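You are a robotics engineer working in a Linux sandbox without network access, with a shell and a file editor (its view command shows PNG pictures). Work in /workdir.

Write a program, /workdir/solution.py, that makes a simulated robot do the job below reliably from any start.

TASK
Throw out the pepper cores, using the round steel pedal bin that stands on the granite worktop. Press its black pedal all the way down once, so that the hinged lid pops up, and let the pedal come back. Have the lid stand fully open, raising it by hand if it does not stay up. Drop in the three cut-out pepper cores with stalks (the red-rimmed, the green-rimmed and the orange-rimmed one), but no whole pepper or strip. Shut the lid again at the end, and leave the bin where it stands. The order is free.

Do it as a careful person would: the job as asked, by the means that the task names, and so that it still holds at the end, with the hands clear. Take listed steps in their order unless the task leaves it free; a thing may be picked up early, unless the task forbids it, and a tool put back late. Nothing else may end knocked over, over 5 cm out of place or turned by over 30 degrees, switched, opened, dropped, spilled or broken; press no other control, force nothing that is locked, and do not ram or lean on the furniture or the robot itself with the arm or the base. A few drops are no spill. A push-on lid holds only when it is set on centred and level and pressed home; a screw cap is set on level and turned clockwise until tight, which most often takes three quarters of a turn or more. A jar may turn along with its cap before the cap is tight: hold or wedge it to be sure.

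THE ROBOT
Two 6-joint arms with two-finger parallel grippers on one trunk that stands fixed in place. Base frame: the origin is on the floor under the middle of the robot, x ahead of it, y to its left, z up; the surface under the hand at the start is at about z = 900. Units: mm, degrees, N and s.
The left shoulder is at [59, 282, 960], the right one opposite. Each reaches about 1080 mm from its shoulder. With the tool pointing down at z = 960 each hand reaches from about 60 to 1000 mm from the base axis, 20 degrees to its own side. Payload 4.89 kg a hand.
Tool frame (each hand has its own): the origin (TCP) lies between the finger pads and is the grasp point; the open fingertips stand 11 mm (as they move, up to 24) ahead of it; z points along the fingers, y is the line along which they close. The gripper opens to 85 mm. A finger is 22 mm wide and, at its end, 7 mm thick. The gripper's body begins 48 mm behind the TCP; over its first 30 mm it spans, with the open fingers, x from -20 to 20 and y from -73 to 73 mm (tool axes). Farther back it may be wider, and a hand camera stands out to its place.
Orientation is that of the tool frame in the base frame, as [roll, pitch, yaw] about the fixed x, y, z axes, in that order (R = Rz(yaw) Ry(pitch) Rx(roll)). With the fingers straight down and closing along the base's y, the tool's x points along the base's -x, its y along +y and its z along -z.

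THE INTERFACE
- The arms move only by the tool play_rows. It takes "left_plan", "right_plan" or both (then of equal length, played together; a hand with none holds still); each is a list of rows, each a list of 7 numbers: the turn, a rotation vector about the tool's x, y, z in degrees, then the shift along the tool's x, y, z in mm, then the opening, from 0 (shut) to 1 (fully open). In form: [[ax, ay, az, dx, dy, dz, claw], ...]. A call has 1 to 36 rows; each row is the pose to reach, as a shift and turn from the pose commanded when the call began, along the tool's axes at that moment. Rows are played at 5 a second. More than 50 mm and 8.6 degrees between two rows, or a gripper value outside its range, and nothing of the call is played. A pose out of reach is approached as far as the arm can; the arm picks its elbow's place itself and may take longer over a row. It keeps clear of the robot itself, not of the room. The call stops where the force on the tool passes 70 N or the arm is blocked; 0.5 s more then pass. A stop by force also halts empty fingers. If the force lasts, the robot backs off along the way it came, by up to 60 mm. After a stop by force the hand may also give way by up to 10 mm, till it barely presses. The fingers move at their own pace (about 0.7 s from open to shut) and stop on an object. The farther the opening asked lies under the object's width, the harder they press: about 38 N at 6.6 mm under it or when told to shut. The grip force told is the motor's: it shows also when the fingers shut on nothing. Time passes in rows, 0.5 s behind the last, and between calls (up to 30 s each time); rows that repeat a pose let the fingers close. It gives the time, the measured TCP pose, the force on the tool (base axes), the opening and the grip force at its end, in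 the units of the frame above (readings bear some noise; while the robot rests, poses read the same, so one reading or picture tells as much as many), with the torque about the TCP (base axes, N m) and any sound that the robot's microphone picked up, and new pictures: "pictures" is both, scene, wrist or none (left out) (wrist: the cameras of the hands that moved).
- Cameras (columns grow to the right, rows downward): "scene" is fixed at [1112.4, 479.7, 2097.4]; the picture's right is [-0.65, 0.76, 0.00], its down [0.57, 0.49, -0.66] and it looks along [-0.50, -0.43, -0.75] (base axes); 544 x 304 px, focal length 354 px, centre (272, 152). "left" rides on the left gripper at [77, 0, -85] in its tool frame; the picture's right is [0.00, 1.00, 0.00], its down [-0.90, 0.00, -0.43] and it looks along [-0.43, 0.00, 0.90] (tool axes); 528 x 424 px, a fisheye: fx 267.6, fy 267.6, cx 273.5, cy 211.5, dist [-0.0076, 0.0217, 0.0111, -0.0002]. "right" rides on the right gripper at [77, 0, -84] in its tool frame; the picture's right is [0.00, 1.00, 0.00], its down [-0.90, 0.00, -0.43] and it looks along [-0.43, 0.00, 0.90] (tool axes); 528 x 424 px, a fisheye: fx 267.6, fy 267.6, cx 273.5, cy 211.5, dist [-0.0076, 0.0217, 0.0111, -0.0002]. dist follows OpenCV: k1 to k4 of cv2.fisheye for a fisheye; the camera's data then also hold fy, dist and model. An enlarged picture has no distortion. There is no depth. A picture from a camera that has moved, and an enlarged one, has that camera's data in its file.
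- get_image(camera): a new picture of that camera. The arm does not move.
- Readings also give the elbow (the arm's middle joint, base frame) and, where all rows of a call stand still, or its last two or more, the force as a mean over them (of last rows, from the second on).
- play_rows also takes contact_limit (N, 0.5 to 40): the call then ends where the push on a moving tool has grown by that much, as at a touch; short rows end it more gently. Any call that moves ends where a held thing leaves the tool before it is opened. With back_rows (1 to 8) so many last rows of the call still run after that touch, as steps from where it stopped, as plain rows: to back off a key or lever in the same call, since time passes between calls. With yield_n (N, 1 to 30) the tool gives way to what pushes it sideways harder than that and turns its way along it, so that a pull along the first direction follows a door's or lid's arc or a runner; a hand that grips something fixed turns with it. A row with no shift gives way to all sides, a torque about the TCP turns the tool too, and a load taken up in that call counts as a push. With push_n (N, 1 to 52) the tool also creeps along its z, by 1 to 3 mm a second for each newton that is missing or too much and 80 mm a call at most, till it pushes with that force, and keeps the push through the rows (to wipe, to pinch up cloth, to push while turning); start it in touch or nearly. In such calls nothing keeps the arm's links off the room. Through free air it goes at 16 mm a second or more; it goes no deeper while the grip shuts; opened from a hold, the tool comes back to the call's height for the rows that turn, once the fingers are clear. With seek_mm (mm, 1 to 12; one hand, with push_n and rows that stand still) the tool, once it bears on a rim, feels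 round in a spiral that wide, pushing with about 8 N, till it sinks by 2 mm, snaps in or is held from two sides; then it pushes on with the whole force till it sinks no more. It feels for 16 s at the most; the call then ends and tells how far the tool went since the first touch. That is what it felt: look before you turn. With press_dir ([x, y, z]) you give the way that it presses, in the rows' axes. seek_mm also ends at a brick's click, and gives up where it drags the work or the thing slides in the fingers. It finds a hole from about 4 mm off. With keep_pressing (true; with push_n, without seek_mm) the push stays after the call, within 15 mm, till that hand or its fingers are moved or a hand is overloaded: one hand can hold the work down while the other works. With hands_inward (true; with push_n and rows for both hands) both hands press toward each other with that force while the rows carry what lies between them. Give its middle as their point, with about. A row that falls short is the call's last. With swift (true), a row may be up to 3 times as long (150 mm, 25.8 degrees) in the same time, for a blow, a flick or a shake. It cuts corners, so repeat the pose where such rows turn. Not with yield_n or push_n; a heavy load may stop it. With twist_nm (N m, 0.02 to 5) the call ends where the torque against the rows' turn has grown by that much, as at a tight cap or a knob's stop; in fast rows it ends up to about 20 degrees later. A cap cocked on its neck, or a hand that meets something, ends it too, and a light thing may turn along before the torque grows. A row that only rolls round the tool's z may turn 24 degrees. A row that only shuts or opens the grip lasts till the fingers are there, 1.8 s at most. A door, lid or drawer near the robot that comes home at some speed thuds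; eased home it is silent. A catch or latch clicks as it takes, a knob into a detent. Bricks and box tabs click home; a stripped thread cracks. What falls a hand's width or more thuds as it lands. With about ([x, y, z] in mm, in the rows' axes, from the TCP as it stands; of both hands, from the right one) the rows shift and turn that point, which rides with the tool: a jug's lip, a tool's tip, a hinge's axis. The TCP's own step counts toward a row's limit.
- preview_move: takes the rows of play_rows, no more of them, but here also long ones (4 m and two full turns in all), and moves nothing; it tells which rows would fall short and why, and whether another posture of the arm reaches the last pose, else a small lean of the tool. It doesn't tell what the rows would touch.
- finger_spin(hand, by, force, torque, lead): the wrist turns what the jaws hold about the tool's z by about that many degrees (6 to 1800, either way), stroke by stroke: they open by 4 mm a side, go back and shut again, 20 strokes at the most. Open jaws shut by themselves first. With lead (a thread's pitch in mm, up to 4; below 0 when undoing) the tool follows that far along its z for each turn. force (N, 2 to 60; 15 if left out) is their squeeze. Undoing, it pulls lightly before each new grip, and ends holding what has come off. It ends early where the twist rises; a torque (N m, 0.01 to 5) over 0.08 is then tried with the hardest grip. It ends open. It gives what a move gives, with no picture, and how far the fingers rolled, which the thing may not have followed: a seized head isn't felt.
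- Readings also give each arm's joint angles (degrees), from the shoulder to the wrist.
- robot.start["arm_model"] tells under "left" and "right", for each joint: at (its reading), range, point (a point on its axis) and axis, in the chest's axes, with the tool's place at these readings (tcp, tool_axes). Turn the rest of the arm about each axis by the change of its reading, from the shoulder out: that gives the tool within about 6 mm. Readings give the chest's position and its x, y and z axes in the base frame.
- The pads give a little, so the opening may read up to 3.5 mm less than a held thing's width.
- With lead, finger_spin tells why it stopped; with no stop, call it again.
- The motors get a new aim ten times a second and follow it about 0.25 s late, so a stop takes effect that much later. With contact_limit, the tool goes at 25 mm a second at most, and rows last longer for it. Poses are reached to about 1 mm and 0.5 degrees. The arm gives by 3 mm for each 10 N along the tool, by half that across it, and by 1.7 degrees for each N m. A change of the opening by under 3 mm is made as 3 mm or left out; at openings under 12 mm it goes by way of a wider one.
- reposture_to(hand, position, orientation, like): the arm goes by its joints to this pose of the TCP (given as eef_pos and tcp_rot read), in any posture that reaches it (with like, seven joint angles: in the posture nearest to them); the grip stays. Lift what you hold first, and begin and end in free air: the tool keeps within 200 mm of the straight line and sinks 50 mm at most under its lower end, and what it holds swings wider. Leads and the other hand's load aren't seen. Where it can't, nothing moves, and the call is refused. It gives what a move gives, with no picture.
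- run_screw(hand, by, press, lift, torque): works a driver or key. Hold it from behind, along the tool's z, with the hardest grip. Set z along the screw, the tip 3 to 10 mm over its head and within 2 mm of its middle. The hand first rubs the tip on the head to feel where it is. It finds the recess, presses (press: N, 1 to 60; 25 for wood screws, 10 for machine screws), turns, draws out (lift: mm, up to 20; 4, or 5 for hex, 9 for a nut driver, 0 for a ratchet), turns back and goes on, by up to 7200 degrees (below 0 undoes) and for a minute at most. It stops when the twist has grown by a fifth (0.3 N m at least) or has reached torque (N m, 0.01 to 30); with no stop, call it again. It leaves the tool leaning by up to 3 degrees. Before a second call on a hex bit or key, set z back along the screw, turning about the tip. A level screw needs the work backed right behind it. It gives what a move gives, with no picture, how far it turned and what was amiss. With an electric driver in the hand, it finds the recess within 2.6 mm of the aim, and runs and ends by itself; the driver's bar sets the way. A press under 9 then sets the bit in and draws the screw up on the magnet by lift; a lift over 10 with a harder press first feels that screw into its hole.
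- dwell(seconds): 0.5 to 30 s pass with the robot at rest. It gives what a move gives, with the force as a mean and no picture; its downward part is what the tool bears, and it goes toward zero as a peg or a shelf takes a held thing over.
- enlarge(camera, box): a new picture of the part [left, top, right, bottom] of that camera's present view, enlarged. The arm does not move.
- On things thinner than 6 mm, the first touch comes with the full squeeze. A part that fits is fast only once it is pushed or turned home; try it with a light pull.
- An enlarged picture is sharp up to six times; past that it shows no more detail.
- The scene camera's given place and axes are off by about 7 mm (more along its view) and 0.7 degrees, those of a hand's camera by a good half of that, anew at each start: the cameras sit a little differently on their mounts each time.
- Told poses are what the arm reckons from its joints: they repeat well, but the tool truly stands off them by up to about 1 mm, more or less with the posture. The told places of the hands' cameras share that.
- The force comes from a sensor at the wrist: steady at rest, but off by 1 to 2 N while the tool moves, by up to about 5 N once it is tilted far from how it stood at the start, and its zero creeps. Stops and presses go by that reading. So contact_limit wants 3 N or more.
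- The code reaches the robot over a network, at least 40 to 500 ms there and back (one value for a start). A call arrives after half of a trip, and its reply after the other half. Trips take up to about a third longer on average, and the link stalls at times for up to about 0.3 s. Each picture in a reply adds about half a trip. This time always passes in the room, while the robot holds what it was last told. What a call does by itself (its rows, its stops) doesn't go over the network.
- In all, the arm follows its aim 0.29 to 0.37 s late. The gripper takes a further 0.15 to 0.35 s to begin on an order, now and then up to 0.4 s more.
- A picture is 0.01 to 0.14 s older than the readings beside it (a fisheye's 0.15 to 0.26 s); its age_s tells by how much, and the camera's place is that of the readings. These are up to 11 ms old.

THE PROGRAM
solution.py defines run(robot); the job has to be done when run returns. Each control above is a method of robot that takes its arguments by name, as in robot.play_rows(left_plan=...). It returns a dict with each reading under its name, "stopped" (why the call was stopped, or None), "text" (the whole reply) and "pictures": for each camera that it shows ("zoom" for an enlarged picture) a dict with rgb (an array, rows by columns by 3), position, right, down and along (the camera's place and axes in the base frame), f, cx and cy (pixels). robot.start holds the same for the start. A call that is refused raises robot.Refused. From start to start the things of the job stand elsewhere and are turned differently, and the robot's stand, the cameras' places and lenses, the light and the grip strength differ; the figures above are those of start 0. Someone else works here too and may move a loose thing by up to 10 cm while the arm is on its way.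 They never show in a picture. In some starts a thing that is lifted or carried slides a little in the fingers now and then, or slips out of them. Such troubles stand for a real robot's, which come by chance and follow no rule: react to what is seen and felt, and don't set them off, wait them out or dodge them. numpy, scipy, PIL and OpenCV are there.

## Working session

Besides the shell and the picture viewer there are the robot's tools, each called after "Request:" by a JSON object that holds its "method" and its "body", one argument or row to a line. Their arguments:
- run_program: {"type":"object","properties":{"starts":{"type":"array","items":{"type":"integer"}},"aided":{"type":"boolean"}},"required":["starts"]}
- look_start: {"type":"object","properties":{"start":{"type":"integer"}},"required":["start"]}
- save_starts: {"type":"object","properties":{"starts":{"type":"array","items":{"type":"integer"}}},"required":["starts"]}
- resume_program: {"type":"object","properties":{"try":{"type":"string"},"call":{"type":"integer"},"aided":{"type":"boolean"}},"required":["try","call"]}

Start 0 reads:
time_s: 0.0
left_eef_pos: [512.8, 282.1, 1229.2]
left_tcp_rot: [-180.0, 0.0, -180.0]
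left_force: [0.0, 0.0, 0.0]
left_wrist_torque: [0.0, 0.0, 0.0]
left_width: 85.3
left_grip_force: 0.0
left_joint angles: [0.5, -3.8, 0.0, 80.9, 77.1, 90.0, 0.5]
left_elbow: [32.0, 413.2, 1383.9]
right_eef_pos: [512.8, -281.9, 1229.7]
right_tcp_rot: [-180.0, 0.0, 180.0]
right_force: [0.0, 0.0, 0.0]
right_wrist_torque: [0.0, 0.0, 0.0]
right_width: 85.3
right_grip_force: 0.1
right_joint angles: [0.5, -3.8, 0.0, 80.9, 77.1, 90.0, 0.5]
right_elbow: [31.9, -413.1, 1383.9]
chest position: [-0.1, 0.1, 960.0]
chest axes: [[1.0, 0.0, 0.0], [0.0, 1.0, 0.0], [0.0, 0.0, 1.0]]
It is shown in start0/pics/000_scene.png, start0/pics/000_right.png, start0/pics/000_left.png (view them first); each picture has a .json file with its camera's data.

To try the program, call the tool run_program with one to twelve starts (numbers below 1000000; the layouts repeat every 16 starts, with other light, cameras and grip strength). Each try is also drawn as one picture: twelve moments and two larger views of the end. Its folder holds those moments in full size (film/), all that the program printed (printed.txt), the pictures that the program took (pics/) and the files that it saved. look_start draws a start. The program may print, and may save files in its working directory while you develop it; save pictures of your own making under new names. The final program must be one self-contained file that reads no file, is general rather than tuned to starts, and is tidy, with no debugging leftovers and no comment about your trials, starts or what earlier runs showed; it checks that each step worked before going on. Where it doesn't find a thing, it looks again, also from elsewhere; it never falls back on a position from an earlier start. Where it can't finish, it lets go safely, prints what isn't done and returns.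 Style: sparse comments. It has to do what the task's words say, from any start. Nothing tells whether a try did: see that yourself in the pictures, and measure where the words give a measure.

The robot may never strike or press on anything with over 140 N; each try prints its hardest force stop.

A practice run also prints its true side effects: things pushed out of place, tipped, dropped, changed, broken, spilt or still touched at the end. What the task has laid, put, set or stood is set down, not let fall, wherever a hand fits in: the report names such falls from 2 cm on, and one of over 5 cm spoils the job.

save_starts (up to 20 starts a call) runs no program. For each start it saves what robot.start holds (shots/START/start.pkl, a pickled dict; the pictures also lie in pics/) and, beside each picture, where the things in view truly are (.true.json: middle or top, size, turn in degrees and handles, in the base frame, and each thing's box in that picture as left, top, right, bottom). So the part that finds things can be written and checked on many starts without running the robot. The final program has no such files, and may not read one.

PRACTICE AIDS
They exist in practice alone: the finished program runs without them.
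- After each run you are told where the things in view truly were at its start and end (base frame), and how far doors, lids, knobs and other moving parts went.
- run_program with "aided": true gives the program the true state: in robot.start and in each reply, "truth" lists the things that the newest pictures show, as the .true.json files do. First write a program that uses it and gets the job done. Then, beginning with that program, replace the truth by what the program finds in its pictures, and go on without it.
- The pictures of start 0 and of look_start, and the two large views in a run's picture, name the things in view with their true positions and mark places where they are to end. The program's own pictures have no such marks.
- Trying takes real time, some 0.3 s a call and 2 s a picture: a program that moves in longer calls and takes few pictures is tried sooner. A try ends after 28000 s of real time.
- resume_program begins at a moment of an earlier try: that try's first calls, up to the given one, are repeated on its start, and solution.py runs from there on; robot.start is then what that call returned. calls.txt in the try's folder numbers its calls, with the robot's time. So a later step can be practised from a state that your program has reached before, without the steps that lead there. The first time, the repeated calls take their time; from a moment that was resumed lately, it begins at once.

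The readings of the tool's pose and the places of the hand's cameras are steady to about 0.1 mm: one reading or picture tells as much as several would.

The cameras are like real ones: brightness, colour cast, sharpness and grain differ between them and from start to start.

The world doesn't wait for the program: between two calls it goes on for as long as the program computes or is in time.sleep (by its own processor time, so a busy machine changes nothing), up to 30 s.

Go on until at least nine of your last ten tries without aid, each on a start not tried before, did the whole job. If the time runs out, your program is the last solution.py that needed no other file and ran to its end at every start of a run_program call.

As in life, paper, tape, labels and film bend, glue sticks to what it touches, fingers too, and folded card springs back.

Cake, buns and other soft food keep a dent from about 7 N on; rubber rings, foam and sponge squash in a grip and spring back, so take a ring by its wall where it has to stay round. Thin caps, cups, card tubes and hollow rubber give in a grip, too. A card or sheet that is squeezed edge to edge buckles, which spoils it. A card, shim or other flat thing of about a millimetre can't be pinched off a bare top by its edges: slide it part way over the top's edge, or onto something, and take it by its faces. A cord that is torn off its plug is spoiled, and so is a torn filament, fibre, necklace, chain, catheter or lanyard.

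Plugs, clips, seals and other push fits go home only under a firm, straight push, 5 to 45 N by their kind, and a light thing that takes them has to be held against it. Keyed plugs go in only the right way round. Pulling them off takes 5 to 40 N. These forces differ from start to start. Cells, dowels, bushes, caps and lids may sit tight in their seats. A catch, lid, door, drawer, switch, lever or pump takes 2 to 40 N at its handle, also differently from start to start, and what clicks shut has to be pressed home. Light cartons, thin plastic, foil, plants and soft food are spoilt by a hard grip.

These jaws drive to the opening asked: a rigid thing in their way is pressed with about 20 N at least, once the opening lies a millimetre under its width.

```bash
cd /workdir; ls -laR . | head -50; cat start0/pics/*.json; nproc; free -g; python3 -c "import cv2, scipy, numpy; print(cv2.__version__, scipy.__version__, numpy.__version__)"; pip list 2>/dev/null
```

```text
.:
total 16
drwxr-xr-x  4 agent agent 4096 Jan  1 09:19 .
drwxr-xr-x 22 root  root  4096 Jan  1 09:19 ..
drwxr-xr-x  2 agent agent 4096 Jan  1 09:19 pics
drwxr-xr-x  3 agent agent 4096 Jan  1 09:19 start0

./pics:
total 8
drwxr-xr-x 2 agent agent 4096 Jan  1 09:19 .
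drwxr-xr-x 4 agent agent 4096 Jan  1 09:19 ..

./start0:
total 12
drwxr-xr-x 3 agent agent 4096 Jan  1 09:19 .
drwxr-xr-x 4 agent agent 4096 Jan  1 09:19 ..
drwxr-xr-x 2 agent agent 4096 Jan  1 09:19 pics

./start0/pics:
total 976
drwxr-xr-x 2 agent agent   4096 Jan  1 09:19 .
drwxr-xr-x 3 agent agent   4096 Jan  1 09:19 ..
-rw-r--r-- 1 agent agent    269 Jan  1  1970 000_left.json
-rw-r--r-- 1 agent agent 320038 Jan  1  1970 000_left.png
-rw-r--r-- 1 agent agent    270 Jan  1  1970 000_right.json
-rw-r--r-- 1 agent agent 369805 Jan  1  1970 000_right.png
-rw-r--r-- 1 agent agent    196 Jan  1  1970 000_scene.json
-rw-r--r-- 1 agent agent 282347 Jan  1  1970 000_scene.png
{"position": [436.0, 282.8, 1313.7], "right": [-0.0, 1.0, -0.0005], "down": [0.9033, 0.0003, 0.4289], "along": [0.4289, -0.0004, -0.9033], "f": 267.6, "cx": 273.5, "cy": 211.5, "fy": 267.6, "dist": [-0.0076, 0.0217, 0.0111, -0.0002], "model": "fisheye", "age_s": 0.213}{"position": [435.6, -282.4, 1312.8], "right": [0.0004, 1.0, -0.0], "down": [0.9026, -0.0004, 0.4304], "along": [0.4304, -0.0002, -0.9026], "f": 267.6, "cx": 273.5, "cy": 211.5, "fy": 267.6, "dist": [-0.0076, 0.0217, 0.0111, -0.0002], "model": "fisheye", "age_s": 0.198}{"position": [1112.4, 479.7, 2097.4], "right": [-0.653, 0.7574, 0.0], "down": [0.5693, 0.4909, -0.6595], "along": [-0.4994, -0.4306, -0.7517], "f": 354.4, "cx": 272.0, "cy": 152.0, "age_s": 0.048}2
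               total        used        free      shared  buff/cache   available
Mem:               3           0           3           0           0           3
Swap:              0           0           0
4.12.0 1.16.1 2.3.5
```

View /workdir/start0/pics/000_scene.png

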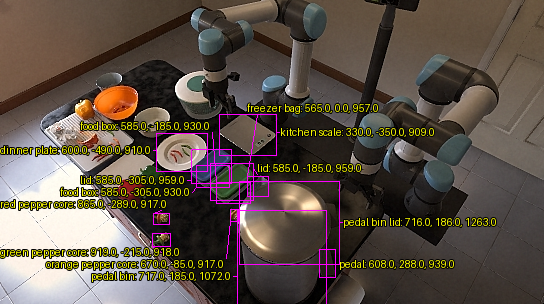

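View /workdir/start0/pics/000_right.png

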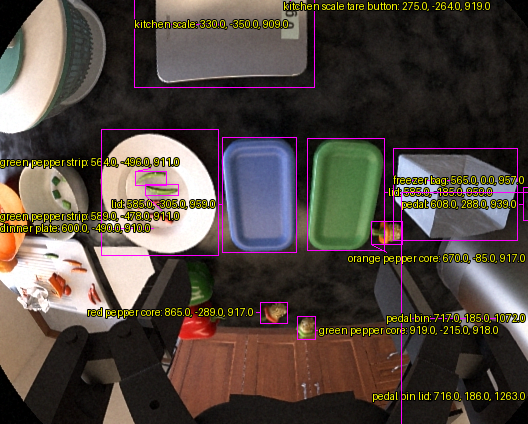

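View /workdir/start0/pics/000_left.png

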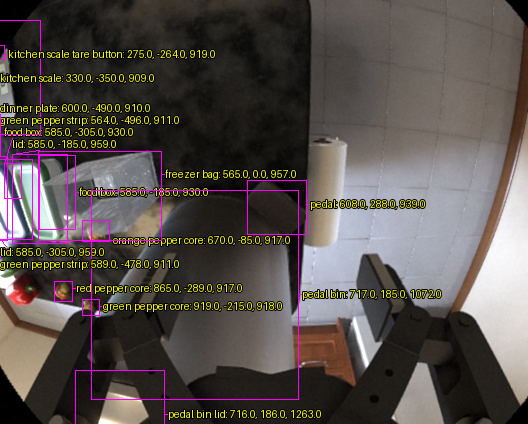

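Request:
{"method": "save_starts", "body": {
  "starts": [0,1,2,3,4,5,6,7,8,9,10,11,12,13,14,15]
}}

```text
shots/0: start.pkl, pics/000_scene.true.json, pics/000_right.true.json, pics/000_left.true.json
shots/1: start.pkl, pics/000_scene.true.json, pics/000_right.true.json, pics/000_left.true.json
shots/2: start.pkl, pics/000_scene.true.json, pics/000_right.true.json, pics/000_left.true.json
shots/3: start.pkl, pics/000_scene.true.json, pics/000_right.true.json, pics/000_left.true.json
shots/4: start.pkl, pics/000_scene.true.json, pics/000_right.true.json, pics/000_left.true.json
shots/5: start.pkl, pics/000_scene.true.json, pics/000_right.true.json, pics/000_left.true.json
shots/6: start.pkl, pics/000_scene.true.json, pics/000_right.true.json, pics/000_left.true.json
shots/7: start.pkl, pics/000_scene.true.json, pics/000_right.true.json, pics/000_left.true.json
shots/8: start.pkl, pics/000_scene.true.json, pics/000_right.true.json, pics/000_left.true.json
shots/9: start.pkl, pics/000_scene.true.json, pics/000_right.true.json, pics/000_left.true.json
shots/10: start.pkl, pics/000_scene.true.json, pics/000_right.true.json, pics/000_left.true.json
shots/11: start.pkl, pics/000_scene.true.json, pics/000_right.true.json, pics/000_left.true.json
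shots/12: start.pkl, pics/000_scene.true.json, pics/000_right.true.json, pics/000_left.true.json
shots/13: start.pkl, pics/000_scene.true.json, pics/000_right.true.json, pics/000_left.true.json
shots/14: start.pkl, pics/000_scene.true.json, pics/000_right.true.json, pics/000_left.true.json
shots/15: start.pkl, pics/000_scene.true.json, pics/000_right.true.json, pics/000_left.true.json
```

```bash
cd /workdir; ls -R shots/0; cat shots/0/pics/000_scene.true.json; echo; cat shots/0/pics/000_right.true.json; echo; python3 -c "
import pickle
d=pickle.load(open('shots/0/start.pkl','rb'))
for k,v in d.items():
    if k=='pictures':
        for c,p in v.items(): print(c,{a:(b if a!='rgb' else b.shape) for a,b in p.items()})
    else: print(k,v)
"
```

```text
shots/0:
pics
start.pkl

shots/0/pics:
000_left.json
000_left.png
000_left.true.json
000_right.json
000_right.png
000_right.true.json
000_scene.json
000_scene.png
000_scene.true.json
{"time_s": 0.0, "things": [{"name": "pedal", "centre": [608.0, 288.0, 939.0], "handles": [[606.0, 290.0, 944.0]], "moves": "turns", "axis": [-0.69, -0.73, 0.0], "pivot": [786.0, 120.0, 936.0], "now": -0.0, "shut_open": [0.0, 6.0], "box": [319, 249, 335, 277]}, {"name": "pedal bin lid", "centre": [716.0, 186.0, 1263.0], "handles": [[617.0, 279.0, 1251.0]], "moves": "turns", "axis": [0.69, 0.73, 0.0], "pivot": [808.0, 99.0, 1249.0], "now": -0.0, "shut_open": [0.0, 94.0], "box": [239, 181, 339, 264]}, {"name": "red pepper core", "centre": [865.0, -289.0, 917.0], "size": [59.0, 42.0, 35.0], "yaw": -48.0, "tilt": 1, "foot_top_z": [899.0, 935.0], "box": [153, 213, 169, 224]}, {"name": "green pepper core", "centre": [919.0, -215.0, 918.0], "size": [59.0, 41.0, 36.0], "yaw": -7.0, "tilt": 1, "foot_top_z": [899.0, 936.0], "box": [152, 233, 170, 246]},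 {"name": "orange pepper core", "centre": [670.0, -85.0, 917.0], "size": [59.0, 42.0, 35.0], "yaw": -89.0, "tilt": 1, "foot_top_z": [899.0, 935.0], "box": [230, 209, 238, 221]}, {"name": "lid", "centre": [585.0, -305.0, 959.0], "size": [170.0, 98.0, 17.0], "yaw": -178.0, "tilt": 0, "foot_top_z": [951.0, 968.0], "box": [191, 149, 231, 183]}, {"name": "lid", "centre": [585.0, -185.0, 959.0], "size": [170.0, 98.0, 17.0], "yaw": 178.0, "tilt": 0, "foot_top_z": [951.0, 968.0], "box": [210, 163, 253, 200]}, {"name": "food box", "centre": [585.0, -305.0, 930.0], "size": [162.0, 90.0, 61.0], "yaw": -178.0, "tilt": 0, "foot_top_z": [900.0, 961.0], "box": [196, 165, 229, 187]}, {"name": "food box", "centre": [585.0, -185.0, 930.0], "size": [162.0, 90.0, 61.0], "yaw": 178.0, "tilt": 0, "foot_top_z": [900.0, 961.0], "box": [216, 182, 250, 203]}, {"name": "pedal bin", "centre": [717.0, 185.0, 1072.0], "size": [250.0, 250.0, 345.0], "yaw": -133.0, "tilt": 0, "foot_top_z": [900.0, 1245.0], "box": [237, 210, 326, 304]}, {"name": "kitchen scale", "centre": [330.0, -350.0, 909.0], "size": [170.0, 220.0, 18.0], "yaw": -180.0, "tilt": 0, "foot_top_z": [900.0, 918.0], "box": [219, 114, 276, 155]}, {"name": "green pepper strip", "centre": [589.0, -478.0, 911.0], "size": [60.0, 11.0, 10.0], "yaw": -98.0, "tilt": 1, "foot_top_z": [906.0, 917.0]}, {"name": "green pepper strip", "centre": [564.0, -496.0, 911.0], "size": [63.0, 13.0, 10.0], "yaw": 104.0, "tilt": 0, "foot_top_z": [906.0, 916.0]}, {"name": "kitchen scale tare button", "centre": [275.0, -264.0, 919.0], "handles": [[275.0, -264.0, 921.0]], "moves": "slides", "axis": [0.0, 0.0, -1.0], "now": -0.0, "shut_open": [0.0, 2.0]}, {"name": "freezer bag", "centre": [565.0, 0.0, 957.0], "corners": [[520.0, 72.0, 900.0], [530.0, -78.0, 1017.0], [610.0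, -72.0, 900.0], [600.0, 78.0, 991.0]], "top_z": 1030.0, "box": [247, 176, 268, 196]}, {"name": "dinner plate", "centre": [600.0, -490.0, 910.0], "size": [220.0, 217.0, 20.0], "yaw": 90.0, "tilt": 0, "foot_top_z": [900.0, 920.0], "box": [156, 133, 207, 171]}]}
{"time_s": 0.0, "things": [{"name": "pedal", "centre": [608.0, 288.0, 939.0], "handles": [[606.0, 290.0, 944.0]], "moves": "turns", "axis": [-0.69, -0.73, 0.0], "pivot": [786.0, 120.0, 936.0], "now": -0.0, "shut_open": [0.0, 6.0], "box": [523, 187, 545, 220]}, {"name": "pedal bin lid", "centre": [716.0, 186.0, 1263.0], "handles": [[617.0, 279.0, 1251.0]], "moves": "turns", "axis": [0.69, 0.73, 0.0], "pivot": [808.0, 99.0, 1249.0], "now": -0.0, "shut_open": [0.0, 94.0], "box": [541, 380, 566, 416]}, {"name": "red pepper core", "centre": [865.0, -289.0, 917.0], "size": [59.0, 42.0, 35.0], "yaw": -48.0, "tilt": 1, "foot_top_z": [899.0, 935.0], "box": [260, 302, 287, 323]}, {"name": "green pepper core", "centre": [919.0, -215.0, 918.0], "size": [59.0, 41.0, 36.0], "yaw": -7.0, "tilt": 1, "foot_top_z": [899.0, 936.0], "box": [297, 316, 315, 339]}, {"name": "orange pepper core", "centre": [670.0, -85.0, 917.0], "size": [59.0, 42.0, 35.0], "yaw": -89.0, "tilt": 1, "foot_top_z": [899.0, 935.0], "box": [371, 221, 402, 244]}, {"name": "lid", "centre": [585.0, -305.0, 959.0], "size": [170.0, 98.0, 17.0], "yaw": -178.0, "tilt": 0, "foot_top_z": [951.0, 968.0], "box": [222, 137, 296, 252]}, {"name": "lid", "centre": [585.0, -185.0, 959.0], "size": [170.0, 98.0, 17.0], "yaw": 178.0, "tilt": 0, "foot_top_z": [951.0, 968.0], "box": [307, 138, 384, 250]}, {"name": "food box", "centre": [585.0, -305.0, 930.0], "size": [162.0, 90.0, 61.0], "yaw": -178.0, "tilt": 0, "foot_top_z": [900.0, 961.0]}, {"name": "food box", "centre": [585.0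, -185.0, 930.0], "size": [162.0, 90.0, 61.0], "yaw": 178.0, "tilt": 0, "foot_top_z": [900.0, 961.0]}, {"name": "pedal bin", "centre": [717.0, 185.0, 1072.0], "size": [250.0, 250.0, 345.0], "yaw": -133.0, "tilt": 0, "foot_top_z": [900.0, 1245.0], "box": [401, 192, 592, 447]}, {"name": "kitchen scale", "centre": [330.0, -350.0, 909.0], "size": [170.0, 220.0, 18.0], "yaw": -180.0, "tilt": 0, "foot_top_z": [900.0, 918.0], "box": [134, -34, 314, 87]}, {"name": "green pepper strip", "centre": [589.0, -478.0, 911.0], "size": [60.0, 11.0, 10.0], "yaw": -98.0, "tilt": 1, "foot_top_z": [906.0, 917.0], "box": [145, 184, 178, 195]}, {"name": "green pepper strip", "centre": [564.0, -496.0, 911.0], "size": [63.0, 13.0, 10.0], "yaw": 104.0, "tilt": 0, "foot_top_z": [906.0, 916.0], "box": [135, 171, 166, 185]}, {"name": "kitchen scale tare button", "centre": [275.0, -264.0, 919.0], "handles": [[275.0, -264.0, 921.0]], "moves": "slides", "axis": [0.0, 0.0, -1.0], "now": -0.0, "shut_open": [0.0, 2.0], "box": [283, -22, 297, -11]}, {"name": "freezer bag", "centre": [565.0, 0.0, 957.0], "corners": [[520.0, 72.0, 900.0], [530.0, -78.0, 1017.0], [610.0, -72.0, 900.0], [600.0, 78.0, 991.0]], "top_z": 1030.0, "box": [393, 148, 517, 240]}, {"name": "dinner plate", "centre": [600.0, -490.0, 910.0], "size": [220.0, 217.0, 20.0], "yaw": 90.0, "tilt": 0, "foot_top_z": [900.0, 920.0], "box": [101, 129, 218, 255]}]}
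stopped None
text time_s: 0.0
left_eef_pos: [512.8, 282.1, 1229.2]
left_tcp_rot: [-180.0, 0.0, -180.0]
left_force: [0.0, 0.0, 0.0]
left_wrist_torque: [0.0, 0.0, 0.0]
left_width: 85.3
left_grip_force: 0.0
left_joint angles: [0.5, -3.8, 0.0, 80.9, 77.1, 90.0, 0.5]
left_elbow: [32.0, 413.2, 1383.9]
right_eef_pos: [512.8, -281.9, 1229.7]
right_tcp_rot: [-180.0, 0.0, 180.0]
right_force: [0.0, 0.0, 0.0]
right_wrist_torque: [0.0, 0.0, 0.0]
right_width: 85.3
right_grip_force: 0.1
right_joint angles: [0.5, -3.8, 0.0, 80.9, 77.1, 90.0, 0.5]
right_elbow: [31.9, -413.1, 1383.9]
chest position: [-0.1, 0.1, 960.0]
chest axes: [[1.0, 0.0, 0.0], [0.0, 1.0, 0.0], [0.0, 0.0, 1.0]]
time_s 0.0
left_eef_pos [512.8, 282.1, 1229.2]
left_tcp_rot [-180.0, 0.0, -180.0]
left_force [0.0, 0.0, 0.0]
left_wrist_torque [0.0, 0.0, 0.0]
left_width 85.3
left_grip_force 0.0
left_joint angles [0.5, -3.8, 0.0, 80.9, 77.1, 90.0, 0.5]
left_elbow [32.0, 413.2, 1383.9]
right_eef_pos [512.8, -281.9, 1229.7]
right_tcp_rot [-180.0, 0.0, 180.0]
right_force [0.0, 0.0, 0.0]
right_wrist_torque [0.0, 0.0, 0.0]
right_width 85.3
right_grip_force 0.1
right_joint angles [0.5, -3.8, 0.0, 80.9, 77.1, 90.0, 0.5]
right_elbow [31.9, -413.1, 1383.9]
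chest position [-0.1, 0.1, 960.0]
chest axes [[1.0, 0.0, 0.0], [0.0, 1.0, 0.0], [0.0, 0.0, 1.0]]
scene {'position': array([1112.4,  479.7, 2097.4]), 'right': array([-0.653 ,  0.7574,  0.    ]), 'down': array([ 0.5693,  0.4909, -0.6595]), 'along': array([-0.4994, -0.4306, -0.7517]), 'f': 354.4, 'cx': 272.0, 'cy': 152.0, 'age_s': 0.048, 'rgb': (304, 544, 3)}
right {'position': array([ 435.6, -282.4, 1312.8]), 'right': array([ 4.e-04,  1.e+00, -0.e+00]), 'down': array([ 9.026e-01, -4.000e-04,  4.304e-01]), 'along': array([ 4.304e-01, -2.000e-04, -9.026e-01]), 'f': 267.6, 'cx': 273.5, 'cy': 211.5, 'fy': 267.6, 'dist': array([-0.0076,  0.0217,  0.0111, -0.0002]), 'model': 'fisheye', 'age_s': 0.198, 'rgb': (424, 528, 3)}
left {'position': array([ 436. ,  282.8, 1313.7]), 'right': array([-0.e+00,  1.e+00, -5.e-04]), 'down': array([9.033e-01, 3.000e-04, 4.289e-01]), 'along': array([ 4.289e-01, -4.000e-04, -9.033e-01]), 'f': 267.6, 'cx': 273.5, 'cy': 211.5, 'fy': 267.6, 'dist': array([-0.0076,  0.0217,  0.0111, -0.0002]), 'model': 'fisheye', 'age_s': 0.213, 'rgb': (424, 528, 3)}
arm_model {'left': {'at': [0.5, -3.79, 0.0, 80.92, 77.09, 90.0, 0.51], 'range': [[-170.0, 170.0], [-95.0, 112.0], [0.0, 0.0], [2.0, 164.0], [-66.0, 273.0], [-170.0, 170.0], [-175.0, 175.0]], 'point': [[60.0, 420.0, 0.0], [58.8, 282.0, 0.0], [58.8, 282.0, 0.0], [31.9, 413.2, 424.1], [414.0, 409.9, 511.4], [412.9, 282.9, 511.4], [512.8, 282.1, 411.3]], 'axis': [[0.0, 0.0, -1.0], [0.0087, 1.0, 0.0], [0.0, 0.0, 0.0], [0.0087, 1.0, 0.0], [-0.0087, -1.0, 0.0], [1.0, -0.0087, -0.0007], [0.0007, -0.0001, 1.0]], 'slides': [False, False, False, False, False, False, False], 'tcp': [512.7, 282.1, 269.3], 'tool_axes': [[-1.0, -0.0001, 0.0007], [-0.0001, 1.0, 0.0001], [-0.0007, 0.0001, -1.0]]}, 'right': {'at': [0.49, -3.8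, 0.0, 80.9, 77.14, 89.97, 0.5], 'range': [[-170.0, 170.0], [-95.0, 112.0], [0.0, 0.0], [2.0, 164.0], [-66.0, 273.0], [-170.0, 170.0], [-175.0, 175.0]], 'point': [[60.0, -420.0, 0.0], [58.8, -282.0, 0.0], [58.8, -282.0, 0.0], [31.8, -413.2, 424.1], [413.8, -410.0, 511.6], [412.8, -283.0, 511.6], [512.8, -282.1, 411.7]], 'axis': [[0.0, 0.0, 1.0], [-0.0085, 1.0, 0.0], [0.0, 0.0, 0.0], [-0.0085, 1.0, 0.0], [0.0085, -1.0, 0.0], [-1.0, -0.0085, -0.0007], [0.0007, 0.0005, -1.0]], 'slides': [False, False, False, False, False, False, False], 'tcp': [512.9, -282.0, 269.6], 'tool_axes': [[-1.0, 0.0002, -0.0007], [0.0002, 1.0, 0.0005], [0.0007, 0.0005, -1.0]]}}
```

```bash
cd /workdir; cat > summ.py <<'E'
import json,pickle,numpy as np,glob,os
for s in sorted(int(os.path.basename(p)) for p in glob.glob('shots/*')):
    th={}
    for c in ['scene','left','right']:
        for t in json.load(open(f'shots/{s}/pics/000_{c}.true.json'))['things']:
            th[t['name']+str(t['centre'])]=t
    d=pickle.load(open(f'shots/{s}/start.pkl','rb'))
    print('==',s,d['left_eef_pos'],d['right_eef_pos'],d['scene']['position'],d['scene']['f'],d['left']['f'],d['chest position'])
    for k,t in th.items():
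        n=t['name']
        if n in('pedal','pedal bin lid'): print('   ',n,t['centre'],t['handles'],t['axis'],t['pivot'],t['shut_open'])
        elif 'core' in n or n=='pedal bin': print('   ',n,t['centre'],t['size'],t['yaw'],t['tilt'],t['foot_top_z'])
    print('    other:',[(t['name'],[int(x) for x in t['centre']]) for t in th.values() if 'core' not in t['name'] and 'pedal' not in t['name']])
E
python3 summ.py
python3 -c "
from PIL import Image
ims=[Image.open(f'shots/{s}/pics/000_scene.png') for s in range(16)]
for k in range(2):
    W=Image.new('RGB',(544*3,304*3))
    for i,im in enumerate(ims[k*8:k*8+8]): W.paste(im,((i%3)*544,(i//3)*304))
    W.save(f'/tmp/sc{k}.png')
"
```

```text
Traceback (most recent call last):
  File "/workdir/summ.py", line 8, in <module>
    print('==',s,d['left_eef_pos'],d['right_eef_pos'],d['scene']['position'],d['scene']['f'],d['left']['f'],d['chest position'])
                                                      ~^^^^^^^^^
KeyError: 'scene'
```

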